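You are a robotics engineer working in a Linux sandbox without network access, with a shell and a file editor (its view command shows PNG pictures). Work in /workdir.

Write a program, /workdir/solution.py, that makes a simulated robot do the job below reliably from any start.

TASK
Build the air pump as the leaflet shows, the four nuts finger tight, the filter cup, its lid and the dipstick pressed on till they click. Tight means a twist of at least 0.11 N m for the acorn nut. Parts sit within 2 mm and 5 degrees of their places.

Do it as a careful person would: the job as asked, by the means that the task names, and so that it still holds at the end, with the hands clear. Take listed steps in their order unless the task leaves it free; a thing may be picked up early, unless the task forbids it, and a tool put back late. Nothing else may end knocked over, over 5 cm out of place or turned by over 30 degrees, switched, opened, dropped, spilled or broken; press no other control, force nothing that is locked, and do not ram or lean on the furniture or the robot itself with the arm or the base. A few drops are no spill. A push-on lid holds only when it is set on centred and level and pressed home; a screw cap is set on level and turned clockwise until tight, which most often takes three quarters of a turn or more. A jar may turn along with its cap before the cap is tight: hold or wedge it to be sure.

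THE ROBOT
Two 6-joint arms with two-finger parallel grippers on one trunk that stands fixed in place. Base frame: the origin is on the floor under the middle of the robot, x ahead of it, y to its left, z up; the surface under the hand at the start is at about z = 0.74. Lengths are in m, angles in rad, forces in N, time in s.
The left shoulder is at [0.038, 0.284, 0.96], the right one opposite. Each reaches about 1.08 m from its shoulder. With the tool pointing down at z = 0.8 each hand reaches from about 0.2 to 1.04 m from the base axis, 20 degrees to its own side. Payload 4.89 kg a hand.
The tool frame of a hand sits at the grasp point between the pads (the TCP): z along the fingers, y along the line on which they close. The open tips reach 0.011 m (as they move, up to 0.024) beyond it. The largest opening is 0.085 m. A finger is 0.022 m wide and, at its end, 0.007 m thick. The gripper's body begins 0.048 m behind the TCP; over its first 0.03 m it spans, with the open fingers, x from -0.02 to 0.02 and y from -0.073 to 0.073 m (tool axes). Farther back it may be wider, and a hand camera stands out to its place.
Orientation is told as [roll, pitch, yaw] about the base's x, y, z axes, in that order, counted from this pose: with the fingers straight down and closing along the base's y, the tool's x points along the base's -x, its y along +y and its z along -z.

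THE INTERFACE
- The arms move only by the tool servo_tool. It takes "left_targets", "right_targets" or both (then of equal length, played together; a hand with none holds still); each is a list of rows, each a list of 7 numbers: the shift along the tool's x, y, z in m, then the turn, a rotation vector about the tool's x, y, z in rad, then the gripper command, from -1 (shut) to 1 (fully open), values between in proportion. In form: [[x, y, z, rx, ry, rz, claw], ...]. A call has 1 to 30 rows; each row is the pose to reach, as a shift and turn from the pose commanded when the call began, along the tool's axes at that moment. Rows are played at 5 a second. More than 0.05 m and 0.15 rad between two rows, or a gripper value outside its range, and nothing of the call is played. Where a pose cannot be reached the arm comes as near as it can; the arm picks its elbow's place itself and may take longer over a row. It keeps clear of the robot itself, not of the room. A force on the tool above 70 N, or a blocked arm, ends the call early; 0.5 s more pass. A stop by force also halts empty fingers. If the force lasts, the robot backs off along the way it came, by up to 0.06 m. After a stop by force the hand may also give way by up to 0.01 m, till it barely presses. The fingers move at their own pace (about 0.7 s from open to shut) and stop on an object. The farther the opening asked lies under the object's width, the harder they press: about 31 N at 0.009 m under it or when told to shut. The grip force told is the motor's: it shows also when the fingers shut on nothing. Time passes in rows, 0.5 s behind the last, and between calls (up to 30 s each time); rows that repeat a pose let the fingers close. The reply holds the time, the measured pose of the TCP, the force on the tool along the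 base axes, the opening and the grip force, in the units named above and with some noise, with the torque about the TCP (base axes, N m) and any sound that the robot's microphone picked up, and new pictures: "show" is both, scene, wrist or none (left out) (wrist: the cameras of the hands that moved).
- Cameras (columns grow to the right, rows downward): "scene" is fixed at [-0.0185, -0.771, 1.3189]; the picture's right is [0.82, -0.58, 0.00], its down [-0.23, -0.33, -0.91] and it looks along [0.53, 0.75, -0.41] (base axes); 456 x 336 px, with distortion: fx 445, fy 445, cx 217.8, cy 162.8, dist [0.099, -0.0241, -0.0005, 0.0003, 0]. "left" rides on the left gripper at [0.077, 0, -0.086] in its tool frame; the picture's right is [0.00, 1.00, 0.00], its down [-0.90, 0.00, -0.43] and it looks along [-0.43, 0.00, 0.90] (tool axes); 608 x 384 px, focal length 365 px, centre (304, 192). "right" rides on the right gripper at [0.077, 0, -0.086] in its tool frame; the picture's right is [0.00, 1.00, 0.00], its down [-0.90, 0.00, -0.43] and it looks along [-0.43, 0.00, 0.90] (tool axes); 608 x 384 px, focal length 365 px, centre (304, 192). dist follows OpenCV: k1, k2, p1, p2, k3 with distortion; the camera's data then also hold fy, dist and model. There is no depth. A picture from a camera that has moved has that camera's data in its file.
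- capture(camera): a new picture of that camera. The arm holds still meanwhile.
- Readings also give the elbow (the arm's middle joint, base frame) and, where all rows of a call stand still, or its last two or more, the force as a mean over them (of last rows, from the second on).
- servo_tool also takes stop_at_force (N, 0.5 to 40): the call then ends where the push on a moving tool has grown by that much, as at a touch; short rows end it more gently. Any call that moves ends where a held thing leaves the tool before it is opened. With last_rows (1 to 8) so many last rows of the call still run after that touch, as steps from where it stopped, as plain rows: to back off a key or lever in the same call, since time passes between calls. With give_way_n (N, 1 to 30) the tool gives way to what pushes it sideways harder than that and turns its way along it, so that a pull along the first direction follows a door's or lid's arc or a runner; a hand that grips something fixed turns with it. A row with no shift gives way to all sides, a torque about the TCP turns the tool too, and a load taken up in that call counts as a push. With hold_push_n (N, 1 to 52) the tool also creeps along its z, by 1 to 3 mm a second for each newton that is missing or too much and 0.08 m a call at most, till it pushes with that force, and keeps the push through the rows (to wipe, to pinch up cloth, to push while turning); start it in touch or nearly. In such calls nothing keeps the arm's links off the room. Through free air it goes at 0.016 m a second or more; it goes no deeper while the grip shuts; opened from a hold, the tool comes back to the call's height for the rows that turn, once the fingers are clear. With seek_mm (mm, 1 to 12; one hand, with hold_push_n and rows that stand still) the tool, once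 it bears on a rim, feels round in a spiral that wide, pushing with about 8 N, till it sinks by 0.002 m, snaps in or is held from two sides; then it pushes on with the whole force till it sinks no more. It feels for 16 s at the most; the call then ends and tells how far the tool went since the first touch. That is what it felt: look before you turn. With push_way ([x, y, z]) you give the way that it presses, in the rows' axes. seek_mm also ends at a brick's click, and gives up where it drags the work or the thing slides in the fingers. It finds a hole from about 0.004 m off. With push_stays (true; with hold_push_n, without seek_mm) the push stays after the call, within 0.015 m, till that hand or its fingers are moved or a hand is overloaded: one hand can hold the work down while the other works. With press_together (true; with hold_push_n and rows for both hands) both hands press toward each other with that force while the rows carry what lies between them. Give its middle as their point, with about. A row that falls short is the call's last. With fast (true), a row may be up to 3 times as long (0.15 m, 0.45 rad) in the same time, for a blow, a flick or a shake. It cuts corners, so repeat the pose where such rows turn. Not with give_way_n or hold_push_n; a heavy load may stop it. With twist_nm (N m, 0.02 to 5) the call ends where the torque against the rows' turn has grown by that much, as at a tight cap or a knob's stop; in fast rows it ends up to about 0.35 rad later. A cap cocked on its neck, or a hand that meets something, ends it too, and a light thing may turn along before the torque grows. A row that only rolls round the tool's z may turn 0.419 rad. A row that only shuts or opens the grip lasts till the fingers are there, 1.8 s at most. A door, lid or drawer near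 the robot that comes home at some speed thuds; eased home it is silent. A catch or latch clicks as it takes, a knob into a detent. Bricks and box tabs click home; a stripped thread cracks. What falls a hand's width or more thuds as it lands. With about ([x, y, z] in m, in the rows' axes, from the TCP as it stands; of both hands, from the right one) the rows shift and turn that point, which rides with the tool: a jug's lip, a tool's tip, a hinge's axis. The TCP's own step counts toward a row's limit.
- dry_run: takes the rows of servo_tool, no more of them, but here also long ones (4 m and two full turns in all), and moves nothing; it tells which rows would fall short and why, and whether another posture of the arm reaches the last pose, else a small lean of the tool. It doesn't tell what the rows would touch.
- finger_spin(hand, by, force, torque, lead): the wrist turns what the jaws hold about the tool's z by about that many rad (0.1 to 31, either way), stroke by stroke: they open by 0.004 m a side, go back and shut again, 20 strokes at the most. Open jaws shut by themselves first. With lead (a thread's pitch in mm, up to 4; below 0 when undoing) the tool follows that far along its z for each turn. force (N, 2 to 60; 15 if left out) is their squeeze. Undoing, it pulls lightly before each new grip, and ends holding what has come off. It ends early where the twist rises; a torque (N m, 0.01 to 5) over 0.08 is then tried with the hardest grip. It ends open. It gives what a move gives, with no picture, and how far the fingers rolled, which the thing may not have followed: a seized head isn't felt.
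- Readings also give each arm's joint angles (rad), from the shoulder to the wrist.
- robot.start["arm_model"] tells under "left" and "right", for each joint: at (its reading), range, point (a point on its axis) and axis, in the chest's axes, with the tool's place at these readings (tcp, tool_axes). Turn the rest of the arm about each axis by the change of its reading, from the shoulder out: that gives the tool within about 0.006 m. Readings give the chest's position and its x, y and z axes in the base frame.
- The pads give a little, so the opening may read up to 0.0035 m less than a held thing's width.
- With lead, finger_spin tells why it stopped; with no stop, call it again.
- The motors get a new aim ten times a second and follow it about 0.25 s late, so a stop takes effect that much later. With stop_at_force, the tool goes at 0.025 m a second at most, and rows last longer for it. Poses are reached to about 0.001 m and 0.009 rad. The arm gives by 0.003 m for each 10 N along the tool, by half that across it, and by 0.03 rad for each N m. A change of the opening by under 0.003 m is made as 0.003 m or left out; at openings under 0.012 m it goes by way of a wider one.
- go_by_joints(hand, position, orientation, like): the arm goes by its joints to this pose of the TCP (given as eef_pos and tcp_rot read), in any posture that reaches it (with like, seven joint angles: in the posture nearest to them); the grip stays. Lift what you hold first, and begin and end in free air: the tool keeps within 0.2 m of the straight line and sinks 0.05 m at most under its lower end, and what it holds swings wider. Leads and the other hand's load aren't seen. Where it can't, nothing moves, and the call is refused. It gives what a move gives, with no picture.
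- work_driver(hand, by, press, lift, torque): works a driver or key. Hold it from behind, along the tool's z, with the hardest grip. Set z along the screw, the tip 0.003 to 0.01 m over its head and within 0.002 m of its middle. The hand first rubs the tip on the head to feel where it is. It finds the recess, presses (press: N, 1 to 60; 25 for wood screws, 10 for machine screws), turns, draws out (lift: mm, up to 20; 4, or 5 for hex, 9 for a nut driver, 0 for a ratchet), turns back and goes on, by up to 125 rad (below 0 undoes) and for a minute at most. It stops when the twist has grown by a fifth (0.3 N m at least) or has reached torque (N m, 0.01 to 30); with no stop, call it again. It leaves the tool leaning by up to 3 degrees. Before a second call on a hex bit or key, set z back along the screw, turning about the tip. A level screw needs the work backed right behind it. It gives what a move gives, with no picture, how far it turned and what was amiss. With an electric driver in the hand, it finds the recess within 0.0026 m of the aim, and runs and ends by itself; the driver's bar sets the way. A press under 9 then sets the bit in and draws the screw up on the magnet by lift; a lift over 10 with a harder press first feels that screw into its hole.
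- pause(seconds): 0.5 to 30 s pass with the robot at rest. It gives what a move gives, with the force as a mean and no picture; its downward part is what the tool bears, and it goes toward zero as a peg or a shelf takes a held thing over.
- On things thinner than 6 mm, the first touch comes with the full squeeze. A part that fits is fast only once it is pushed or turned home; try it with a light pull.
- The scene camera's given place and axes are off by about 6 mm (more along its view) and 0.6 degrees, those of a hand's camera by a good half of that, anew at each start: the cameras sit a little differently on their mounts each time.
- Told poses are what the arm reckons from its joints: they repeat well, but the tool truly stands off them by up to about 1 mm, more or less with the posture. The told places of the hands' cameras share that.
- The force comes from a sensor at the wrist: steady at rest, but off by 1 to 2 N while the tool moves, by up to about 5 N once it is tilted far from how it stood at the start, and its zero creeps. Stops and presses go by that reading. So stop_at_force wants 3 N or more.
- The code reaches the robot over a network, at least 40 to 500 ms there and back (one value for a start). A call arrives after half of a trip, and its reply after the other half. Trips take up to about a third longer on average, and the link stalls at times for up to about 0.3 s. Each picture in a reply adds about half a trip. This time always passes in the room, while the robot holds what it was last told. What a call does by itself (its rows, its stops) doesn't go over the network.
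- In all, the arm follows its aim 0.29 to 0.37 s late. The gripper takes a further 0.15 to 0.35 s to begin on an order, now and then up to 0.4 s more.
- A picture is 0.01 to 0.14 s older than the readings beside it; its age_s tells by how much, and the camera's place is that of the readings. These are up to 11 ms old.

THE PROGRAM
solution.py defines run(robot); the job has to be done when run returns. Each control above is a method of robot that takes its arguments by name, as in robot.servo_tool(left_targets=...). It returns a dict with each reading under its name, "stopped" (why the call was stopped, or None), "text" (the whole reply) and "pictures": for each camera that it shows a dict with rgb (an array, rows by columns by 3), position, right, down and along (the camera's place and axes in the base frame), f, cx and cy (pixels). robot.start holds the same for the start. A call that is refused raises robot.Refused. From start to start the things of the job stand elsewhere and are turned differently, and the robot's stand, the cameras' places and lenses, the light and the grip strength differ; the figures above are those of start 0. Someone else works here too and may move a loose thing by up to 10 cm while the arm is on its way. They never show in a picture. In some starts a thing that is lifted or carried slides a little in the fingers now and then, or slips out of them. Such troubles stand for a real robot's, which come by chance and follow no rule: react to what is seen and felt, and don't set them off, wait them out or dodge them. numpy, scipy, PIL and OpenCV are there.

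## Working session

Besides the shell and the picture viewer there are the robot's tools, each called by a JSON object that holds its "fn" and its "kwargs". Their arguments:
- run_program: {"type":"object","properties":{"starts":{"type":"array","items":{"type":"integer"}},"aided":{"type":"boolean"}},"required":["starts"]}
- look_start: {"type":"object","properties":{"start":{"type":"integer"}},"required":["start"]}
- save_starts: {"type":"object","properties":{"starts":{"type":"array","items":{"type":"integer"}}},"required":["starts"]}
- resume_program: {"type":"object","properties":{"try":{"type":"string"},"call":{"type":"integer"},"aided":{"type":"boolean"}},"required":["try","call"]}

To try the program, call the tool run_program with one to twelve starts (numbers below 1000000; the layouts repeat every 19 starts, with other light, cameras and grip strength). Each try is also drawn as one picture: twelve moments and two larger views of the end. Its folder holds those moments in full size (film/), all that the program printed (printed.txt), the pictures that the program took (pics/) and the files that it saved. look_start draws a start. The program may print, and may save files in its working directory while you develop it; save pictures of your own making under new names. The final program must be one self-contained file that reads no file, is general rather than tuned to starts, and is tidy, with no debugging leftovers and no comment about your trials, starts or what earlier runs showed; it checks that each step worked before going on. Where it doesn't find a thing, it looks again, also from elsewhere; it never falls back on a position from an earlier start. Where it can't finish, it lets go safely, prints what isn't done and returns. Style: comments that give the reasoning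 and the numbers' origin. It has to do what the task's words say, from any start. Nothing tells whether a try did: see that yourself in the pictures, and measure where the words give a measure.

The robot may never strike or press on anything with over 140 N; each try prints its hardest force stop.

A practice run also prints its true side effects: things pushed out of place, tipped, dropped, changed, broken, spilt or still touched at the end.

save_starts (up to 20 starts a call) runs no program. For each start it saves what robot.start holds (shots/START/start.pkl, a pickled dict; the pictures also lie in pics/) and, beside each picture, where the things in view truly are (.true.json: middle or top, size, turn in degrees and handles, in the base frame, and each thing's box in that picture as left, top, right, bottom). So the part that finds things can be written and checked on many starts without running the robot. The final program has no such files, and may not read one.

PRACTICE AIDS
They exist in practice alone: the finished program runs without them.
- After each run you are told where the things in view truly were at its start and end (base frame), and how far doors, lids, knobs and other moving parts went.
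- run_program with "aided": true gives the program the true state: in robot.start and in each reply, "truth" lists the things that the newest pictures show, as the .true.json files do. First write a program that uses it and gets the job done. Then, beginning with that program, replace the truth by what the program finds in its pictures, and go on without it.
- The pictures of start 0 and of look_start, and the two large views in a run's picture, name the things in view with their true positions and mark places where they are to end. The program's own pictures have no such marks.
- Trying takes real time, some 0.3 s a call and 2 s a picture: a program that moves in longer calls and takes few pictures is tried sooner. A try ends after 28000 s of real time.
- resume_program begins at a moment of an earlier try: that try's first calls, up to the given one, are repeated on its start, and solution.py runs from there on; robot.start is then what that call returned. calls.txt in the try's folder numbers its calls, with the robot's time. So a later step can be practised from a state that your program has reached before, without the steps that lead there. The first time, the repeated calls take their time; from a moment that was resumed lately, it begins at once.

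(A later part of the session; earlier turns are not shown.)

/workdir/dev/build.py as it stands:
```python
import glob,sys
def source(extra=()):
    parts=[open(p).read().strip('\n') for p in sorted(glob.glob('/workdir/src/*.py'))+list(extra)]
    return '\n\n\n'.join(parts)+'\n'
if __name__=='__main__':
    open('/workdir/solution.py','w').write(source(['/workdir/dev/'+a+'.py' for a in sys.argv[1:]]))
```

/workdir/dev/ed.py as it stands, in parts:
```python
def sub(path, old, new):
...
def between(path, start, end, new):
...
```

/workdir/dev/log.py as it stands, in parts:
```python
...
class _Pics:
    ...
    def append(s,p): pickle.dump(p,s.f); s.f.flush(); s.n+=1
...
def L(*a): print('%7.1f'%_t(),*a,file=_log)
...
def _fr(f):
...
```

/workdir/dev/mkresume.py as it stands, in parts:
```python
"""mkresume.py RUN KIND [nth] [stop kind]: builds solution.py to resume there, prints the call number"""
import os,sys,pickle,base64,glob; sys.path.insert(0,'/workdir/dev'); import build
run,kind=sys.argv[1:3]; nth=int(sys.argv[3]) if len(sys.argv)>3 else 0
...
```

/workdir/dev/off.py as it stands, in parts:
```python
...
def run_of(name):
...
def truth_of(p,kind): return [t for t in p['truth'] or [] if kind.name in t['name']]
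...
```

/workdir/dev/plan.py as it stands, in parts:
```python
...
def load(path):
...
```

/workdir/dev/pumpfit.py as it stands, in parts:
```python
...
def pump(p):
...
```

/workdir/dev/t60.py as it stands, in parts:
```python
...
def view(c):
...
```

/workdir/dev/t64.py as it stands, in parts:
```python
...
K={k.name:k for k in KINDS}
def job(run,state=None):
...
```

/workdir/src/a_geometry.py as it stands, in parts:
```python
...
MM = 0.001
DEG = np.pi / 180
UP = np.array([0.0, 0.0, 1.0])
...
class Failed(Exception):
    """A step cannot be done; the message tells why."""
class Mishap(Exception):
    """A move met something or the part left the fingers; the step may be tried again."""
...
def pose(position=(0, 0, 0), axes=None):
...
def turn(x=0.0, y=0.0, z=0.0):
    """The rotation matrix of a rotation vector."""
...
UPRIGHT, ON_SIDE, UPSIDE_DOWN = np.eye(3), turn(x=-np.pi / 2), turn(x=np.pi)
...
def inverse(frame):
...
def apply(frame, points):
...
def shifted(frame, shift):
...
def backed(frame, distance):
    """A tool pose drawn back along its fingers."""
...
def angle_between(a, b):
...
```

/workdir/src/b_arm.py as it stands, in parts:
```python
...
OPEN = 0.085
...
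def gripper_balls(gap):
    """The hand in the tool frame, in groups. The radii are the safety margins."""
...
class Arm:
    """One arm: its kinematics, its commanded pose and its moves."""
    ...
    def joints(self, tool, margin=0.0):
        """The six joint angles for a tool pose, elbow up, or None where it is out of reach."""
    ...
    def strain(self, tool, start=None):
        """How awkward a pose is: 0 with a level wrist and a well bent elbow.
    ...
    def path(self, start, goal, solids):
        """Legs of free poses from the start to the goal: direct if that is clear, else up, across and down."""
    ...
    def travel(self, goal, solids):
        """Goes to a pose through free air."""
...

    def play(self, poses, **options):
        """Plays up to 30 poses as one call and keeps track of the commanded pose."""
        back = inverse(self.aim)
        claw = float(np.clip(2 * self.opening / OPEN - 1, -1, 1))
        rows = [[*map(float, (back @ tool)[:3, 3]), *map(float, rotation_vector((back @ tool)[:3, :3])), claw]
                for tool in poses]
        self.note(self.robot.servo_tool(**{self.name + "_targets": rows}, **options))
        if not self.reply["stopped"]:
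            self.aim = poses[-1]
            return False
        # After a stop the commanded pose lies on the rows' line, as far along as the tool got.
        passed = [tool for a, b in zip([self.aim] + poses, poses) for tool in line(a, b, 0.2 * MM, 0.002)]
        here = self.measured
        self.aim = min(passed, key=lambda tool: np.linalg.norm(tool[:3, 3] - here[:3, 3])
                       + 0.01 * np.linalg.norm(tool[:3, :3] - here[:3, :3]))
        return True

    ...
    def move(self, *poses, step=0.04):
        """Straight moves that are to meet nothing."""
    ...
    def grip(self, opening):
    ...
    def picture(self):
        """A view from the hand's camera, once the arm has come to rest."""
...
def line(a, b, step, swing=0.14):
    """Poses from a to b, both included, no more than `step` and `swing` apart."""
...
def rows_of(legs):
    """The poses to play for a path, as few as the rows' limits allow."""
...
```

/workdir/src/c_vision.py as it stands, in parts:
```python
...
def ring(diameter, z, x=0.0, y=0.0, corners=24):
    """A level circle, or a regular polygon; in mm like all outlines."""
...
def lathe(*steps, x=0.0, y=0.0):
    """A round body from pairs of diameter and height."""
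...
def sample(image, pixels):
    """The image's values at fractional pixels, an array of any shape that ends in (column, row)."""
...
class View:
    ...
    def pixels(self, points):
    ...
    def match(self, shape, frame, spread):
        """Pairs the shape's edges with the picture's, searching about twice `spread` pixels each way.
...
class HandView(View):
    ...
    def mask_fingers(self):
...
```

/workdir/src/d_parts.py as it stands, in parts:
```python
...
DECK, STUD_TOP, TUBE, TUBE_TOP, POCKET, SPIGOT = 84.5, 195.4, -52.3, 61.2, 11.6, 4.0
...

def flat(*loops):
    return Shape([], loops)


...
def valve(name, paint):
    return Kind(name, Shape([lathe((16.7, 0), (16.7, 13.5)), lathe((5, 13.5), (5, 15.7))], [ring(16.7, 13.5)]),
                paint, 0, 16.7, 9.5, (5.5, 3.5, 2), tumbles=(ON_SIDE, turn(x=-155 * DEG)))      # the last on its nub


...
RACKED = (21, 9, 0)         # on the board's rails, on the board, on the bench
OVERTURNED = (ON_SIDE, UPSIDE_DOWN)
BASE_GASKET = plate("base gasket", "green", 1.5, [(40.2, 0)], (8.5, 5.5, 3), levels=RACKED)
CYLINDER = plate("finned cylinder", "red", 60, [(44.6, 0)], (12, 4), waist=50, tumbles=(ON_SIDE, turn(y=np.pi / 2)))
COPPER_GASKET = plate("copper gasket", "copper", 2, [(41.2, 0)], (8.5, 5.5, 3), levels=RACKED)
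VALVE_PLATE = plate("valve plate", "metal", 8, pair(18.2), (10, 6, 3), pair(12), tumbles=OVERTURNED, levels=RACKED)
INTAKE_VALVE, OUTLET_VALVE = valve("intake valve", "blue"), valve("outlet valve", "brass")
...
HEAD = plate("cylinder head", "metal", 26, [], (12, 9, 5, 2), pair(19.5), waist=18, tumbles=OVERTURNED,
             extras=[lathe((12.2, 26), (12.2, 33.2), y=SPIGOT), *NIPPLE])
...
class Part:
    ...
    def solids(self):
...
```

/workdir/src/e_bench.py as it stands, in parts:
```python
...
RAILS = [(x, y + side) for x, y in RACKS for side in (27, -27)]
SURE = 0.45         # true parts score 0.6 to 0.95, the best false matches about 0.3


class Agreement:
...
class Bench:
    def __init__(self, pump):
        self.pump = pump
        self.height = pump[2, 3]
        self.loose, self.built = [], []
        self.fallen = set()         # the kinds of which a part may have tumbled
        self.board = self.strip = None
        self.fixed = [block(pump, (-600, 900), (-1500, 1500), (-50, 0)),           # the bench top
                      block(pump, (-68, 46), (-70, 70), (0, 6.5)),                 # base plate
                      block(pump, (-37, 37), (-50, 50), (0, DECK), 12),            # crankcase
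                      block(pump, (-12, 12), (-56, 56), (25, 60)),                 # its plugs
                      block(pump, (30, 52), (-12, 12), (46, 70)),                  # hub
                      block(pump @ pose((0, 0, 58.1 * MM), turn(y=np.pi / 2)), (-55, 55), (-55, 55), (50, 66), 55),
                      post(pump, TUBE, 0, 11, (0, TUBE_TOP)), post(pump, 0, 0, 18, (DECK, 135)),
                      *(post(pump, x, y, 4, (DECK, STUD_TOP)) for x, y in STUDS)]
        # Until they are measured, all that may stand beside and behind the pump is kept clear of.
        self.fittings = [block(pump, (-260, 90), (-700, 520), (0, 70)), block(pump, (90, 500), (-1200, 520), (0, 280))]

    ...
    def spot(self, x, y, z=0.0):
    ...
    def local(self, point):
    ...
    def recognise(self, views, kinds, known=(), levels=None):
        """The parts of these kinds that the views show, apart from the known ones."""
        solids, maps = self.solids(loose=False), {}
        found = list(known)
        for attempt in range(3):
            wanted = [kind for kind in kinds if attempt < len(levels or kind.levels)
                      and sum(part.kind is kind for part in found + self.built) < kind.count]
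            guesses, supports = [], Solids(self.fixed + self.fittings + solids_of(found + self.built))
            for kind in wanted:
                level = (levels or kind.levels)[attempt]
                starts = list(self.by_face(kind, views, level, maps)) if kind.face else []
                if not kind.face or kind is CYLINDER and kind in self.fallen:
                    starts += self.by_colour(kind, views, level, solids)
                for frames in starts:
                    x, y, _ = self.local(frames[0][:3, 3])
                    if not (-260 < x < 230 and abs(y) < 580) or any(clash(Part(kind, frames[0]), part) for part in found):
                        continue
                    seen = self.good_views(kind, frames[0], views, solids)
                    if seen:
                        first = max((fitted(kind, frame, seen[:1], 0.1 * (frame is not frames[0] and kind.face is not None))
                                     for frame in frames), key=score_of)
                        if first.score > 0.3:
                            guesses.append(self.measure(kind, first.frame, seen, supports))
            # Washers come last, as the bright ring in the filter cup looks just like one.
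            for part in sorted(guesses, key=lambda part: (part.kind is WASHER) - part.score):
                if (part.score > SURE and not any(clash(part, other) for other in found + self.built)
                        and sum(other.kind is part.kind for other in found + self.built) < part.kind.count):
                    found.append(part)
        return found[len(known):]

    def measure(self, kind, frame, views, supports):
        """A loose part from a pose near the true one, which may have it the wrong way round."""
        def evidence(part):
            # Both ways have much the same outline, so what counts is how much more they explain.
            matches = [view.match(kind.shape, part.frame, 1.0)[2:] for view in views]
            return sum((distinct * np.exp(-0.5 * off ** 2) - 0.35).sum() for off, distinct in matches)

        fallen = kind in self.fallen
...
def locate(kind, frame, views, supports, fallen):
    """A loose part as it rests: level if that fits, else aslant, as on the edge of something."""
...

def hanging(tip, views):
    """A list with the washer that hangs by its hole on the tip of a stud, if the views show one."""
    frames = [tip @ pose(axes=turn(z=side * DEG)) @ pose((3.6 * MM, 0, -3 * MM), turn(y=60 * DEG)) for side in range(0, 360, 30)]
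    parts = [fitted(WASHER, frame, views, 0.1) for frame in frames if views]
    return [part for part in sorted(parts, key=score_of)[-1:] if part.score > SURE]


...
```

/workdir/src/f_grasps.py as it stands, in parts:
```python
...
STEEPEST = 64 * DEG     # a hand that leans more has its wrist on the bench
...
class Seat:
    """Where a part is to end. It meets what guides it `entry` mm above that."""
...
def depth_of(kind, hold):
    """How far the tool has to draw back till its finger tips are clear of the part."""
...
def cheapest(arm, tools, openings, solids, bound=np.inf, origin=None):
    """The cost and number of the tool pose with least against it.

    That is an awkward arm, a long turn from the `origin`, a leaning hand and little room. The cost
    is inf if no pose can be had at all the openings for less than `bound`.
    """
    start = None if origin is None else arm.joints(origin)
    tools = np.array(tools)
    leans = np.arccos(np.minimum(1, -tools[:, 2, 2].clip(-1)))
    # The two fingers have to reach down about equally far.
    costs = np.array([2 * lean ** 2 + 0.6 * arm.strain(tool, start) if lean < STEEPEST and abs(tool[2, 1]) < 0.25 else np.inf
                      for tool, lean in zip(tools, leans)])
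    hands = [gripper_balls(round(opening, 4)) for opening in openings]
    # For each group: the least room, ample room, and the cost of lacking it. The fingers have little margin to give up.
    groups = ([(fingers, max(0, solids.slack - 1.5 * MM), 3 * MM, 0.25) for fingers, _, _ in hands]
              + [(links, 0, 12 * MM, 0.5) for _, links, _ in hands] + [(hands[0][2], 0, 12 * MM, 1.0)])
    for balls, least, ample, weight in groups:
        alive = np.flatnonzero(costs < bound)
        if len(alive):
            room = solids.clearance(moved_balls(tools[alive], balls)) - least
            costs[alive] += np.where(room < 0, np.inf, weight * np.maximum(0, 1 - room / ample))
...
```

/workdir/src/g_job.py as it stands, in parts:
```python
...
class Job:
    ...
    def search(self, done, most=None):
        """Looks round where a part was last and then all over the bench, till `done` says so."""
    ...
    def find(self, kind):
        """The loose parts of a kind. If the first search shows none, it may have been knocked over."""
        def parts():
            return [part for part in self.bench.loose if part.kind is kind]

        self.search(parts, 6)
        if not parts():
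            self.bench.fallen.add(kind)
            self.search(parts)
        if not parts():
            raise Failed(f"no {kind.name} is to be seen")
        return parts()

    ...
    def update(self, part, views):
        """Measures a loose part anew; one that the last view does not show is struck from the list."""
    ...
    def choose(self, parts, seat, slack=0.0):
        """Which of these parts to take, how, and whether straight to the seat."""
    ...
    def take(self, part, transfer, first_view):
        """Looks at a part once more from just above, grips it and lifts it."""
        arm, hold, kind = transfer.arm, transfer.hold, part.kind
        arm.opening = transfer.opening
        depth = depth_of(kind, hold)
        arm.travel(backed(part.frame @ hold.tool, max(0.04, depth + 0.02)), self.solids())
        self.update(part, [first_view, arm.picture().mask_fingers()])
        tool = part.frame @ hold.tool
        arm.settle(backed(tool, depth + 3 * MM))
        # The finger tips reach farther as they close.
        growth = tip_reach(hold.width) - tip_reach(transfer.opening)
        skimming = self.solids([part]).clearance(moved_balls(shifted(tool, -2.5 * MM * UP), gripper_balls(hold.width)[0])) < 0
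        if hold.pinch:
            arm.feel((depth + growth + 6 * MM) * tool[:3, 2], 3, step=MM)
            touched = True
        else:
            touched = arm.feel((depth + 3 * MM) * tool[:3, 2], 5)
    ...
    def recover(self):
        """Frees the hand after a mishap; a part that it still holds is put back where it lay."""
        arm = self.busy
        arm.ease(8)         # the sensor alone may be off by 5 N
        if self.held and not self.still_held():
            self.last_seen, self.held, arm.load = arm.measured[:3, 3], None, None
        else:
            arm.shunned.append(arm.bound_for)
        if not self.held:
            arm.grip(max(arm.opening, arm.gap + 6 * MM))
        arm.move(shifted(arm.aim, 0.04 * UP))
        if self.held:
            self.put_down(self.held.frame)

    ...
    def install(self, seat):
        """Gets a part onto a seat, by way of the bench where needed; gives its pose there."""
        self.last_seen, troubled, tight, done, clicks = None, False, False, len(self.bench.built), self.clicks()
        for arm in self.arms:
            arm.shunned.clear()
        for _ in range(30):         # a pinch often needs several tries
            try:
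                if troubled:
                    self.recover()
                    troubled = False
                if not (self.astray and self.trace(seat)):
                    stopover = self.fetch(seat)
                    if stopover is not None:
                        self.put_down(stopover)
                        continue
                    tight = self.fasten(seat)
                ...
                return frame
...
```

View /workdir/v/a.png

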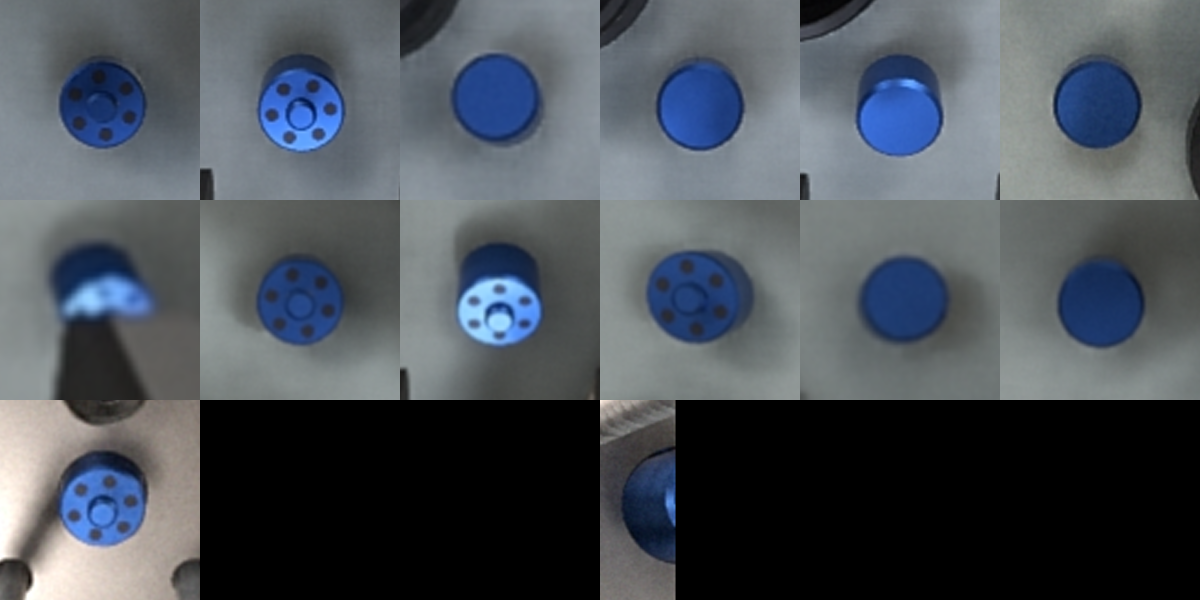

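```bash
cd /workdir && cat > /tmp/e3.py <<'EOF'
import sys; sys.path.insert(0,'/workdir/dev')
from ed import *
sub('d',"tumbles=(ON_SIDE, turn(x=-155 * DEG)))      # the last on its nub","tumbles=(*OVERTURNED, turn(x=-155 * DEG)))     # the last tipped over its nub")
s=open('/workdir/src/d_parts.py').read()
s=s.replace("OVERTURNED = (ON_SIDE, UPSIDE_DOWN)\n","").replace("def flat(*loops):","OVERTURNED = (ON_SIDE, UPSIDE_DOWN)\n\n\ndef flat(*loops):",1)
open('/workdir/src/d_parts.py','w').write(s)
EOF
python3 /tmp/e3.py; cd dev; cat > t74.py <<'EOF'
from off import *
import t64
for run,ns in (('030_start213',(39,40,41,42,43,44,45,46,47,48,49)),('030_start215',(45,46,47,48,49,50,51,52))):
    b,P,V=run_of(run); b.fallen.add(INTAKE_VALVE); b.loose=[p for p in b.loose if p.kind is not INTAKE_VALVE]; S=b.solids()
    for n in ns:
        T=truth_of(P[n],INTAKE_VALVE)[0]; v=V[n]; c=np.array(T['centre']); out=[]
        for fr in (pose((*c[:2],b.height)),pose((*c[:2],b.height+.0157),turn(y=np.pi))):
            p=locate(INTAKE_VALVE,fr,[v],S,True); _,_,off,d=v.match(p.kind.shape,p.frame,1.0)
            m=b.measure(INTAKE_VALVE,fr,[v],S)
            out.append('%3.0f s%.2f ev%5.1f -> %3.0f'%(angle_between(p.frame[:3,2],UP)/DEG,p.score,(d*np.exp(-.5*off**2)-.35).sum(),angle_between(m.frame[:3,2],UP)/DEG))
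        r=b.recognise([v],[INTAKE_VALVE],b.loose)
        print(run,n,P[n]['tag'],T['tilt'],out,[round(angle_between(p.frame[:3,2],UP)/DEG) for p in r])
EOF
OMP_NUM_THREADS=1 python3 t74.py
```

```text
030_start213 39 fetch 0 ['  0 s0.80 ev 60.8 ->   0', '167 s0.94 ev 43.9 ->   0'] [0]
030_start213 40 take 0 ['  0 s0.77 ev 59.1 ->   0', '175 s0.85 ev 44.2 ->   0'] [0]
030_start213 41 search 180 ['  0 s0.78 ev 39.4 ->   0', '180 s0.96 ev 36.6 ->   0'] [0]
030_start213 42 fetch 180 ['  0 s0.74 ev 52.2 ->   0', '180 s0.87 ev 45.7 ->   0'] [0]
030_start213 43 take 180 ['  0 s0.72 ev 52.4 -> 180', '180 s0.90 ev 52.8 ->   4'] [180]
030_start213 44 fetch 180 ['  0 s0.73 ev 51.3 ->   0', '180 s0.87 ev 46.4 ->   0'] [0]
030_start213 45 take 180 ['  0 s0.71 ev 50.7 ->   0', '180 s0.89 ev 51.3 -> 180'] [180]
030_start213 46 fetch 180 ['  0 s0.74 ev 53.1 ->   0', '180 s0.87 ev 46.3 ->   0'] [0]
030_start213 47 take 180 ['  0 s0.72 ev 51.9 ->   0', '180 s0.89 ev 52.0 -> 180'] [180]
030_start213 48 fetch 180 ['  0 s0.73 ev 51.0 ->   0', '180 s0.84 ev 42.4 ->   0'] [0]
030_start213 49 take 180 ['  0 s0.57 ev 31.2 -> 180', '166 s0.90 ev 52.6 -> 166'] [164]
030_start215 45 fetch 0 ['  0 s0.82 ev 63.6 ->   0', '180 s0.78 ev 36.4 ->   0'] [0]
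030_start215 46 take 0 ['  0 s0.79 ev 58.8 ->   0', '165 s0.89 ev 50.1 ->   0'] [0]
030_start215 47 fetch 0 ['  0 s0.84 ev 71.5 ->   0', '180 s0.84 ev 46.7 ->   0'] [0]
030_start215 48 fetch 0 ['  0 s0.85 ev 68.0 ->   0', '180 s0.91 ev 48.6 ->   0'] [0]
030_start215 49 take 0 ['  0 s0.77 ev 58.0 ->   0', '180 s0.78 ev 40.1 ->   6'] [0]
030_start215 50 search 180 ['  0 s0.76 ev 36.7 ->   0', '180 s0.95 ev 35.2 ->   0'] [0]
030_start215 51 fetch 180 ['  0 s0.70 ev 47.5 ->   0', '168 s0.94 ev 47.3 -> 168'] [168]
030_start215 52 take 180 ['  0 s0.66 ev 41.5 ->   0', '180 s0.78 ev 40.9 -> 180'] [180]
```

```bash
cd /workdir && python3 - <<'EOF'
import sys; sys.path.insert(0,'/workdir/dev')
from ed import *
sub('d',"lathe((5, 13.5), (5, 15.7))], [ring(16.7, 13.5)]),","lathe((5, 13.5), (5, 15.7))], [ring(16.7, 0), ring(16.7, 13.5)]),")
EOF
cd dev; OMP_NUM_THREADS=1 python3 t74.py
```

```text
030_start213 39 fetch 0 [' 13 s0.88 ev 80.5 ->  13', '180 s0.76 ev 57.4 ->  13'] [13]
030_start213 40 take 0 ['  0 s0.75 ev 64.1 ->   0', '175 s0.77 ev 62.8 ->   5'] [0]
030_start213 41 search 180 ['  0 s0.81 ev 51.1 -> 180', '180 s0.91 ev 55.2 -> 180'] [180]
030_start213 42 fetch 180 ['  0 s0.75 ev 63.9 -> 180', '180 s0.86 ev 74.7 -> 180'] [180]
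030_start213 43 take 180 ['  0 s0.75 ev 69.0 ->   0', '180 s0.82 ev 71.4 ->   5'] [5]
030_start213 44 fetch 180 ['  0 s0.74 ev 62.8 -> 180', '180 s0.87 ev 76.9 -> 180'] [180]
030_start213 45 take 180 ['  0 s0.75 ev 67.1 -> 180', '180 s0.82 ev 68.9 -> 180'] [180]
030_start213 46 fetch 180 ['  0 s0.75 ev 64.9 -> 180', '180 s0.85 ev 74.0 -> 180'] [180]
030_start213 47 take 180 ['  0 s0.75 ev 68.2 -> 180', '180 s0.82 ev 71.1 ->   4'] [4]
030_start213 48 fetch 180 ['  0 s0.73 ev 61.0 -> 180', '180 s0.81 ev 68.3 -> 180'] [180]
030_start213 49 take 180 [' 11 s0.69 ev 55.3 -> 168', '168 s0.76 ev 60.0 -> 168'] [163]
030_start215 45 fetch 0 ['  0 s0.81 ev 74.6 ->   0', '180 s0.81 ev 64.7 ->   0'] [0]
030_start215 46 take 0 ['  0 s0.76 ev 62.2 ->   0', '164 s0.75 ev 60.1 ->   3'] [0]
030_start215 47 fetch 0 ['  0 s0.85 ev 86.0 ->   0', '180 s0.84 ev 73.7 ->   0'] [0]
030_start215 48 fetch 0 ['  0 s0.86 ev 82.3 ->   0', '180 s0.90 ev 79.3 ->   0'] [0]
030_start215 49 take 0 ['  0 s0.79 ev 69.6 ->   0', '171 s0.86 ev 76.5 ->   6'] [0]
030_start215 50 search 180 ['  0 s0.79 ev 47.0 -> 180', '180 s0.88 ev 52.1 -> 180'] [180]
030_start215 51 fetch 180 [' 12 s0.81 ev 74.6 ->  12', '180 s0.78 ev 61.9 ->   5'] [5]
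030_start215 52 take 180 ['  6 s0.77 ev 66.5 -> 174', '174 s0.82 ev 66.0 -> 174'] [6]
```

```bash
cd /workdir && python3 - <<'EOF'
import sys; sys.path.insert(0,'/workdir/dev')
from ed import *
sub('d',"[ring(16.7, 0), ring(16.7, 13.5)]),","[ring(16.7, 13.5)]),")
EOF
cd dev; cat > t75.py <<'EOF'
from off import *
import t64
def wave(frame,v,d):
    c=apply(frame,ring(d,13.5,corners=48)*MM); w=np.abs(np.fft.rfft(sample(v.rgb,v.pixels(c)).sum(1))); return w[6]/w[0]
for run in ('030_start213','030_start215','030_start211','029_start198','029_start204','029_start194'):
    b,P,V=run_of(run); S=b.solids(loose=False)
    for n,p in enumerate(P):
        for kind in (INTAKE_VALVE,OUTLET_VALVE):
            if p['seat'] and p['seat'][0]==kind.name and p['tag'] in ('fetch','take','search') and truth_of(p,kind):
                T=truth_of(p,kind)[0]; c=np.array(T['centre']); v=V[n]
                if 20<T['tilt']<160: continue
                q=locate(kind,pose((*c[:2],b.height)),[v],S,True)
                print(run[4:],n,p['tag'],kind.name[:3],T['tilt'],np.round([wave(q.frame,v,d) for d in (10,11,12)],3).tolist())
EOF
OMP_NUM_THREADS=1 python3 t75.py
```

```text
start213 39 fetch int 0 [0.11699999868869781, 0.13500000536441803, 0.12800000607967377]
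start213 40 take int 0 [0.13500000536441803, 0.17299999296665192, 0.16699999570846558]
start213 41 search int 180 [0.0010000000474974513, 0.0010000000474974513, 0.0010000000474974513]
start213 42 fetch int 180 [0.0010000000474974513, 0.0010000000474974513, 0.0020000000949949026]
start213 43 take int 180 [0.0010000000474974513, 0.0010000000474974513, 0.0010000000474974513]
start213 44 fetch int 180 [0.0020000000949949026, 0.003000000026077032, 0.0010000000474974513]
start213 45 take int 180 [0.0, 0.0010000000474974513, 0.0020000000949949026]
start213 46 fetch int 180 [0.0, 0.0020000000949949026, 0.004999999888241291]
start213 47 take int 180 [0.0, 0.0020000000949949026, 0.003000000026077032]
start213 48 fetch int 180 [0.003000000026077032, 0.004999999888241291, 0.00800000037997961]
start213 49 take int 180 [0.0, 0.0010000000474974513, 0.0010000000474974513]
start213 53 fetch out 0 [0.1770000010728836, 0.2150000035762787, 0.20399999618530273]
start213 54 take out 0 [0.14900000393390656, 0.1860000044107437, 0.1770000010728836]
start215 45 fetch int 0 [0.08799999952316284, 0.10999999940395355, 0.10499999672174454]
start215 46 take int 0 [0.10100000351667404, 0.1379999965429306, 0.13199999928474426]
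start215 47 fetch int 0 [0.0860000029206276, 0.10400000214576721, 0.0989999994635582]
start215 48 fetch int 0 [0.0949999988079071, 0.11800000071525574, 0.11299999803304672]
start215 49 take int 0 [0.09600000083446503, 0.11800000071525574, 0.1120000034570694]
start215 50 search int 180 [0.0010000000474974513, 0.0010000000474974513, 0.0010000000474974513]
start215 51 fetch int 180 [0.0020000000949949026, 0.0020000000949949026, 0.004000000189989805]
start215 52 take int 180 [0.0020000000949949026, 0.0020000000949949026, 0.006000000052154064]
start211 39 fetch int 0 [0.12300000339746475, 0.14100000262260437, 0.13300000131130219]
start211 40 take int 0 [0.09700000286102295, 0.11299999803304672, 0.10700000077486038]
start211 41 fetch int 0 [0.10400000214576721, 0.11900000274181366, 0.1120000034570694]
start211 42 take int 0 [0.12300000339746475, 0.14800000190734863, 0.13899999856948853]
start211 45 fetch out 0 [0.14499999582767487, 0.1770000010728836, 0.16899999976158142]
start211 46 take out 0 [0.08299999684095383, 0.10499999672174454, 0.09700000286102295]
start211 47 search out 0 [0.11500000208616257, 0.14900000393390656, 0.1340000033378601]
start211 48 fetch out 0 [0.14399999380111694, 0.17100000381469727, 0.15800000727176666]
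start211 49 take out 0 [0.13899999856948853, 0.18199999630451202, 0.17399999499320984]
start198 33 fetch int 0 [0.09200000017881393, 0.10899999737739563, 0.1080000028014183]
start198 34 take int 0 [0.10700000077486038, 0.1289999932050705, 0.12200000137090683]
start198 37 fetch out 0 [0.15700000524520874, 0.18400000035762787, 0.1770000010728836]
start198 38 take out 0 [0.17100000381469727, 0.20800000429153442, 0.1979999989271164]
start204 33 fetch int 0 [0.09399999678134918, 0.11100000143051147, 0.10700000077486038]
start204 34 take int 0 [0.12600000202655792, 0.1509999930858612, 0.1459999978542328]
start204 35 fetch int 0 [0.09600000083446503, 0.11400000005960464, 0.10899999737739563]
start204 36 take int 0 [0.11100000143051147, 0.13099999725818634, 0.125]
start204 38 fetch int 0 [0.09300000220537186, 0.1120000034570694, 0.10700000077486038]
start204 39 take int 0 [0.03400000184774399, 0.03999999910593033, 0.032999999821186066]
start204 42 fetch out 0 [0.1599999964237213, 0.19499999284744263, 0.18199999630451202]
start204 43 take out 0 [0.15700000524520874, 0.1979999989271164, 0.1889999955892563]
start194 99 fetch int 0 [0.15800000727176666, 0.16699999570846558, 0.15600000321865082]
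start194 100 take int 0 [0.12300000339746475, 0.14300000667572021, 0.1340000033378601]
start194 103 fetch out 0 [0.20900000631809235, 0.22599999606609344, 0.21799999475479126]
start194 104 take out 0 [0.21299999952316284, 0.24500000476837158, 0.24500000476837158]
```

```bash
cd /workdir && python3 - <<'EOF'
import re,glob,collections,numpy as np
U=collections.defaultdict(list); R=[]
for f in sorted(glob.glob('runs/0[23][0789]_start*/log.txt')):
    kind=None
    for l in open(f):
        m=re.search(r'===== (.*) calls',l)
        if m: kind=m.group(1)
        m=re.search(r'update #\d+ .* score ([\d.]+) err\[(.*?)\]',l)
        if m:
            e=np.linalg.norm([float(x) for x in m.group(2).split()]); U[kind,e<8].append(float(m.group(1)))
        if 'recognise #' in l:
            for m in re.finditer(r'([a-z ]+) \[([^\]]*)\] yaw\S+ tilt(\S+) ([\d.]+) (err\[(.*?)\]|truth -)',l):
                e=np.linalg.norm([float(x) for x in m.group(6).split()]) if m.group(6) else -1
                R.append((m.group(1).strip(),float(m.group(4)),round(e),f[5:17]))
for k,v in sorted(U.items(),key=str): print(k,len(v),np.percentile(v,[0,2,10,50]).round(2).tolist() if k[1] else sorted(v))
print('true',sorted((s,k[:6]) for k,s,e,f in R if 0<=e<8 and s<.7), len([1 for k,s,e,f in R if 0<=e<8]))
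print('false',sorted((s,k,e,f) for k,s,e,f in R if not 0<=e<8))
EOF
```

```text
('acorn nut', np.False_) 11 [0.73, 0.74, 0.75, 0.78, 0.78, 0.8, 0.82, 0.82, 0.85, 0.85, 0.87]
('acorn nut', np.True_) 276 [0.54, 0.59, 0.68, 0.78]
('base gasket', np.True_) 46 [0.83, 0.83, 0.86, 0.91]
('copper gasket', np.True_) 113 [0.58, 0.68, 0.76, 0.81]
('cylinder head', np.True_) 38 [0.76, 0.77, 0.78, 0.88]
('dipstick', np.True_) 20 [0.47, 0.48, 0.72, 0.8]
('filter cup', np.True_) 14 [0.55, 0.56, 0.58, 0.71]
('filter element', np.True_) 30 [0.72, 0.75, 0.82, 0.91]
('filter lid', np.True_) 16 [0.73, 0.73, 0.74, 0.76]
('finned cylinder', np.True_) 66 [0.79, 0.86, 0.89, 0.93]
('head gasket', np.True_) 38 [0.6, 0.74, 0.81, 0.85]
('intake valve', np.True_) 50 [0.62, 0.65, 0.75, 0.79]
('outlet valve', np.True_) 34 [0.65, 0.65, 0.69, 0.79]
('valve plate', np.False_) 3 [0.38, 0.43, 0.44]
('valve plate', np.True_) 38 [0.7, 0.74, 0.78, 0.84]
('washer', np.True_) 122 [0.77, 0.84, 0.87, 0.92]
true [(0.59, 'acorn ')] 41
false [(0.45, 'valve plate', 238, '030_start212'), (0.45, 'washer', -1, '029_start201'), (0.45, 'washer', -1, '029_start201'), (0.46, 'dipstick', -1, '029_start202'), (0.46, 'washer', -1, '029_start201'), (0.46, 'washer', -1, '029_start201'), (0.46, 'washer', -1, '029_start201'), (0.47, 'valve plate', 8, '030_start211'), (0.47, 'valve plate', 238, '030_start212'), (0.47, 'washer', -1, '029_start201'), (0.47, 'washer', -1, '029_start201'), (0.48, 'washer', 210, '029_start201'), (0.49, 'dipstick', -1, '029_start202'), (0.49, 'washer', -1, '029_start201'), (0.49, 'washer', -1, '029_start201'), (0.49, 'washer', -1, '029_start201'), (0.5, 'washer', -1, '029_start201'), (0.5, 'washer', 349, '029_start201'), (0.52, 'washer', -1, '029_start201'), (0.54, 'washer', -1, '029_start201'), (0.55,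 'washer', -1, '029_start201'), (0.56, 'washer', -1, '029_start201'), (0.57, 'washer', -1, '029_start201'), (0.6, 'finned cylinder', 8, '029_start194'), (0.6, 'washer', -1, '029_start201'), (0.6, 'washer', -1, '029_start201'), (0.62, 'washer', -1, '029_start201'), (0.64, 'dipstick', -1, '027_start169'), (0.66, 'dipstick', -1, '030_start221'), (0.69, 'dipstick', -1, '030_start240'), (0.72, 'dipstick', -1, '029_start208'), (0.73, 'acorn nut', 213, '029_start198'), (0.78, 'washer', 12, '029_start201'), (0.83, 'dipstick', -1, '027_start168'), (0.92, 'washer', -1, '029_start201')]
```

```bash
cd /workdir && cat > /tmp/e4.py <<'EOF'
import sys; sys.path.insert(0,'/workdir/dev')
from ed import *
# valves: which way up
sub('e','''            return sum((distinct * np.exp(-0.5 * off ** 2) - 0.35).sum() for off, distinct in matches)
''','''            edges = sum((distinct * np.exp(-0.5 * off ** 2) - 0.35).sum() for off, distinct in matches)
            if kind in (INTAKE_VALVE, OUTLET_VALVE) and part.frame[2, 2] > 0.8:
                return edges + (100 if shows_vents(part.frame, views) else -100)
            return edges
''')
sub('e','''def hanging(tip, views):''','''def shows_vents(frame, views):
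    """Whether a valve at this pose shows the ring of six holes in its top."""
    circle = apply(frame, ring(11, 13.5, corners=48) * MM)
    waves = sum(np.abs(np.fft.rfft(sample(view.rgb, view.pixels(circle)).sum(1))) for view in views)
    return waves[6] > 0.025 * waves[0]      # the holes give 0.04 to 0.25, the plain underside under 0.01


def hanging(tip, views):''')
# faint grey matches
sub('e','''SURE = 0.45         # true parts score 0.6 to 0.95, the best false matches about 0.3
''','''SURE = 0.45         # true parts score 0.6 to 0.95, the best false matches about 0.3
WARY = 0.65         # but a grey part that may lie any way fits many a corner and shadow by up to 0.6
''')
sub('e','''        self.board = self.strip = None
''','''        self.wary = True            # till a lost part is not to be found otherwise
        self.board = self.strip = None
''')
sub('e','''                if (part.score > SURE and not any''','''                grey = part.kind.paint in ("steel", "metal", "dark grey")
                if (part.score > (WARY if grey and self.wary and part.kind in self.fallen else SURE)
                        and not any''')
sub('g','''        if not parts():
            self.bench.fallen.add(kind)
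            self.search(parts)
        if not parts():
''','''        if not parts() and kind not in self.bench.fallen:
            self.bench.fallen.add(kind)
            self.search(parts)
        if not parts():
            self.bench.wary = False
            self.search(parts)
        if not parts():
''')
sub('g','''        for arm in self.arms:
            arm.shunned.clear()
''','''        self.bench.wary = True
        for arm in self.arms:
            arm.shunned.clear()
''')
# guard
sub('g','''        depth = depth_of(kind, hold)
        arm.travel(backed(part.frame @ hold.tool, max(0.04, depth + 0.02)), self.solids())
        self.update(part, [first_view, arm.picture().mask_fingers()])
        tool = part.frame @ hold.tool
''','''        depth, planned = depth_of(kind, hold), part.frame @ hold.tool
        arm.travel(backed(planned, max(0.04, depth + 0.02)), self.solids())
        self.update(part, [first_view, arm.picture().mask_fingers()])
        tool = part.frame @ hold.tool
        if len(line(planned, tool, 8 * MM, 16 * DEG)) > 2:      # the way there was found free only as planned
            raise Mishap(f"the {kind.name} lies otherwise than it seemed")
''')
between('f','''    leans = np.arccos(np.minimum''','''    hands = [gripper_balls(round''','''    leans, cants = np.arccos(np.clip(-tools[:, 2, 2], -1, 1)), np.abs(tools[:, 2, 1])
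    # Unless there is no other way, the two fingers are to reach down about equally far.
    costs = np.array([2 * lean ** 2 + 0.6 * arm.strain(tool, start) + 4 * (cant > 0.25) if lean < STEEPEST and cant < 0.55 else np.inf
                      for tool, lean, cant in zip(tools, leans, cants)])
''')
sub('g','''        arm.move(shifted(arm.aim, 0.04 * UP))
        if self.held:''','''        arm.retreat()
        if self.held:''')
sub('b','''    def play(self, poses, **options):''','''    def retreat(self):
        """Rises by 4 cm; where the arm cannot, it goes back to where its last travel ended."""
        above = shifted(self.aim, 0.04 * UP)
        if self.joints(above) is not None:
            self.move(above)
        elif math.dist(self.aim[:3, 3], self.bound_for[:3, 3]) < 0.1:
            self.move(self.bound_for)

    def play(self, poses, **options):''')
EOF
python3 /tmp/e4.py; grep -n "rough_holds\|def rough" src/*.py; cd dev;  OMP_NUM_THREADS=1 python3 t74.py | cut -c5-; cat t64.py
```

```text
src/c_vision.py:353:def rough_mount(views):
src/f_grasps.py:73:def rough_holds(part):
src/f_grasps.py:256:        holds = holds_of(self.kind, range(-126, 127, 9)) + rough_holds(part)
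start213 39 fetch 0 ['  0 s0.80 ev 60.8 ->   0', '167 s0.94 ev 43.9 ->   0'] [0]
start213 40 take 0 ['  0 s0.77 ev 59.1 ->   0', '175 s0.85 ev 44.2 ->   0'] [0]
start213 41 search 180 ['  0 s0.78 ev 39.4 -> 180', '180 s0.96 ev 36.6 -> 180'] [180]
start213 42 fetch 180 ['  0 s0.74 ev 52.2 -> 180', '180 s0.87 ev 45.7 -> 180'] [180]
start213 43 take 180 ['  0 s0.72 ev 52.4 -> 180', '180 s0.90 ev 52.8 -> 180'] [180]
start213 44 fetch 180 ['  0 s0.73 ev 51.3 -> 180', '180 s0.87 ev 46.4 -> 180'] [180]
start213 45 take 180 ['  0 s0.71 ev 50.7 -> 180', '180 s0.89 ev 51.3 -> 180'] [180]
start213 46 fetch 180 ['  0 s0.74 ev 53.1 -> 180', '180 s0.87 ev 46.3 -> 180'] [180]
start213 47 take 180 ['  0 s0.72 ev 51.9 -> 180', '180 s0.89 ev 52.0 -> 180'] [180]
start213 48 fetch 180 ['  0 s0.73 ev 51.0 -> 180', '180 s0.84 ev 42.4 -> 180'] [180]
start213 49 take 180 ['  0 s0.57 ev 31.2 -> 180', '166 s0.90 ev 52.6 -> 166'] [164]
start215 45 fetch 0 ['  0 s0.82 ev 63.6 ->   0', '180 s0.78 ev 36.4 ->   0'] [0]
start215 46 take 0 ['  0 s0.79 ev 58.8 ->   0', '165 s0.89 ev 50.1 ->   0'] [0]
start215 47 fetch 0 ['  0 s0.84 ev 71.5 ->   0', '180 s0.84 ev 46.7 ->   0'] [0]
start215 48 fetch 0 ['  0 s0.85 ev 68.0 ->   0', '180 s0.91 ev 48.6 ->   0'] [0]
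start215 49 take 0 ['  0 s0.77 ev 58.0 ->   0', '180 s0.78 ev 40.1 ->   6'] [0]
start215 50 search 180 ['  0 s0.76 ev 36.7 -> 180', '180 s0.95 ev 35.2 -> 180'] [180]
start215 51 fetch 180 ['  0 s0.70 ev 47.5 -> 180', '168 s0.94 ev 47.3 -> 168'] [168]
start215 52 take 180 ['  0 s0.66 ev 41.5 -> 180', '180 s0.78 ev 40.9 -> 180'] [180]
from env import *
import types
K={k.name:k for k in KINDS}
def job(run,state=None):
    D=pickle.load(open('/workdir/runs/%s/bench.pkl'%run,'rb')); robot=types.SimpleNamespace(start=D['start'],Refused=KeyError)
    S=D if state is None else [s for s in pickle.load(open('/workdir/runs/%s/states.pkl'%run,'rb')) if s['name']==state[0]][state[1]]
    j=Job(robot); j.bench=Bench(D['pump']); j.bench.fittings=D['fittings']
    j.bench.board,j.bench.strip=(shifted(f[0],-4.5*MM*UP) for f in D['fittings'][:2])
    j.bench.loose=[Part(K[n],f,s) for n,f,s in S['loose']]; j.bench.built=[Part(K[n],f) for n,f in S['built']]
    for a,d in zip(j.arms,S['arms']): a.mount,a.aim,a.opening=d['mount'],d['aim'],d['opening']
    j.busy=[a for a in j.arms if a.name==S['busy']][0]; return j
if __name__=='__main__':
  for run,p,side in (('029_start198',(47.5,-214.4,35.1),135),('029_start198',(43.8,-217.5,34),105),('029_start196',(60.1,-312.2,34),90),('029_start201',(57.7,-214.9,35.1),165)):
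    j=job(run,('washer',3)); a=j.arms[0]; b=j.bench
    t=pose(b.spot(*p),tool_axes(side*DEG,8*DEG)); q=a.joints(t); balls=a.forward(q)[1]; S=b.solids()
    print(run,'pump',b.pump[:3,3],'q',q)
    d=S.distances(balls[:,:3])-balls[:,3]
    for i in range(len(balls)): print('  ',i,b.local(balls[i,:3]).round(),balls[i,:3],'gap %.0f to solid %d'%(d[:,i].min()/MM,d[:,i].argmin())) if i in(0,3,5,7,8,12,16) or d[:,i].min()<.03 else None
  print(j.robot.start['arm_model']['left'])
```

```bash
cd /workdir && cat > dev/chaos.py <<'EOF'
# ---- practice of recoveries: lets parts fall on the way to the pump ----
_rng=np.random.default_rng()
_inst=Job.install; _todrop=[0]; _mode=[None]; _seen=set()
def _install(j,seat):
    if _mode[0] is None:
        _mode[0]=MODES.get((round((j.bench.pump[0,3]-.44)/.05),round((j.bench.pump[1,3]+.07)/.05)),'B'); L('MODE',_mode[0])
    name=seat.kind.name; drops=DROPS[_mode[0]]
    if _mode[0]=='A' and name=='washer': raise Failed('stop')
    if name in _seen: return seat.frame
    _seen.add(name); n=drops.get(name,0); _todrop[0]=int(n)+(_rng.random()<n%1)
    try: return _inst(j,seat)
    except Failed as e:
        L('GAVEUP',name,e); print('GAVE UP',name,e)
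        if name not in ('washer','acorn nut','filter lid','filter element'): raise
        try: j.recover()
        except Mishap: pass
        j.astray=None; return seat.frame
Job.install=_install
_bring=Job.bring
def _bring2(j,goal):
    if not _todrop[0]: return _bring(j,goal)
    _todrop[0]-=1; arm=j.busy; tr=Arm.travel; aim=arm.aim; rows=[]
    def fake(a,g,s):
        legs=a.path(a.aim,g,s)
        if legs is None: raise Mishap('no way')
        rows.extend(rows_of(legs)); a.aim=g
    Arm.travel=fake
    try: _bring(j,goal)
    finally: Arm.travel=tr; arm.aim=aim
    n=_rng.integers(2,len(rows)+1); arm.move(*rows[:n]); o=arm.opening
    L('DROPPING',j.held.kind.name,'at',_fr(arm.aim@inverse(j.hold.tool)),n,'of',len(rows))
    arm.grip(min(OPEN,j.hold.width+.012)); arm.grip(o)
    raise Mishap('let fall')
Job.bring=_bring2
DROPS={'A':{'finned cylinder':1,'valve plate':2,'intake valve':1.5,'outlet valve':1.5,'cylinder head':2},
       'B':{'washer':3,'acorn nut':3,'filter cup':2,'filter element':2,'filter lid':2,'dipstick':2}}
MODES={}
EOF
python3 - <<'EOF'
import pickle,glob
d={}
for f in glob.glob('/workdir/runs/*/bench2.pkl'):
    D=pickle.load(open(f,'rb')); n=int(f.split('start')[1].split('/')[0])%19; p=D['pump']; d[n]=(round((p[0,3]-.44)/.05),round((p[1,3]+.07)/.05))
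print(sorted(d.items()))
EOF
cd dev; cat > t76.py <<'EOF'
from off import *
import t64
j=t64.job('030_start213',('cylinder head',0)); b=j.bench; _,P,V=run_of('030_start213')
b.loose=[p for p in b.loose if p.kind is not HEAD]; b.fallen.add(HEAD)
part=b.recognise([V[69]],[HEAD],b.loose,(157.5,STUD_TOP,176))[0]; b.loose.append(part); print(b.local(part.waist),part.score)
seat=Seat(HEAD,pose(b.spot(0,0,157.5),b.pump[:3,:3]),STUD_TOP-157.5,44)
t=time.time(); tr,p,s=j.choose([part],seat); print(tr and (tr.arm.name,tr.cost,s,tr.hold.rough),time.time()-t)
b,P,V=run_of('030_start212'); b.fallen.add(VALVE_PLATE); b.loose=[p for p in b.loose if p.kind is not VALVE_PLATE]
S=[s for s in pickle.load(open('/workdir/runs/030_start212/states.pkl','rb'))][-1]; b.built=[Part(K[n],f) for n,f in S['built']]; b.loose=[Part(K[n],f,s) for n,f,s in S['loose'] if n!='valve plate']
for n in range(37,47):
    print(n,P[n]['tag'],[(b.local(p.waist).round(),round(p.score,2),round(angle_between(p.frame[:3,2],UP)/DEG)) for p in b.recognise([V[n]],[VALVE_PLATE],b.loose)],[b.local(t['centre']).round() for t in truth_of(P[n],VALVE_PLATE)])
EOF
OMP_NUM_THREADS=1 python3 t76.py
```

```text
[(0, (2, 3)), (1, (0, 1)), (2, (1, 2)), (3, (3, 2)), (4, (0, 1)), (5, (1, 3)), (6, (3, 2)), (7, (5, 2)), (8, (2, 3)), (9, (0, 0)), (10, (2, 4)), (11, (0, 1)), (12, (7, 6)), (13, (3, 1)), (14, (0, 1)), (15, (1, 2)), (16, (1, 2)), (17, (3, 1)), (18, (0, 3))]
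[ -8.37   5.75 210.01] 0.8033513785377497
('left', np.float64(4.412274281230478), True, False) 0.09869813919067383
37 seen_on [(array([ 30., 143.,  19.]), 0.77, 164)] [array([ 31., 142.,  18.])]
38 seen_on [] [array([ 31., 142.,  18.])]
39 seen_on [] [array([ 31., 142.,  18.])]
40 trace [] [array([ 31., 142.,  18.])]
41 search [] [array([ 31., 142.,  18.])]
42 fetch [] [array([ 31., 142.,  18.])]
43 fetch [] [array([ 31., 142.,  18.])]
44 take [] [array([ 31., 142.,  18.])]
45 search [] [array([ 31., 142.,  18.])]
46 fetch [] [array([ 31., 142.,  18.])]
```

```bash
cd /workdir && sed -i "s/^MODES={}/MODES={(3,2):'A',(1,3):'A',(2,4):'A',(3,1):'A'}/" dev/chaos.py && python3 dev/build.py log chaos && python3 -c "import ast;ast.parse(open('/workdir/solution.py').read())"; cp -r src src_bak_1510
```

```text
(no output)
```

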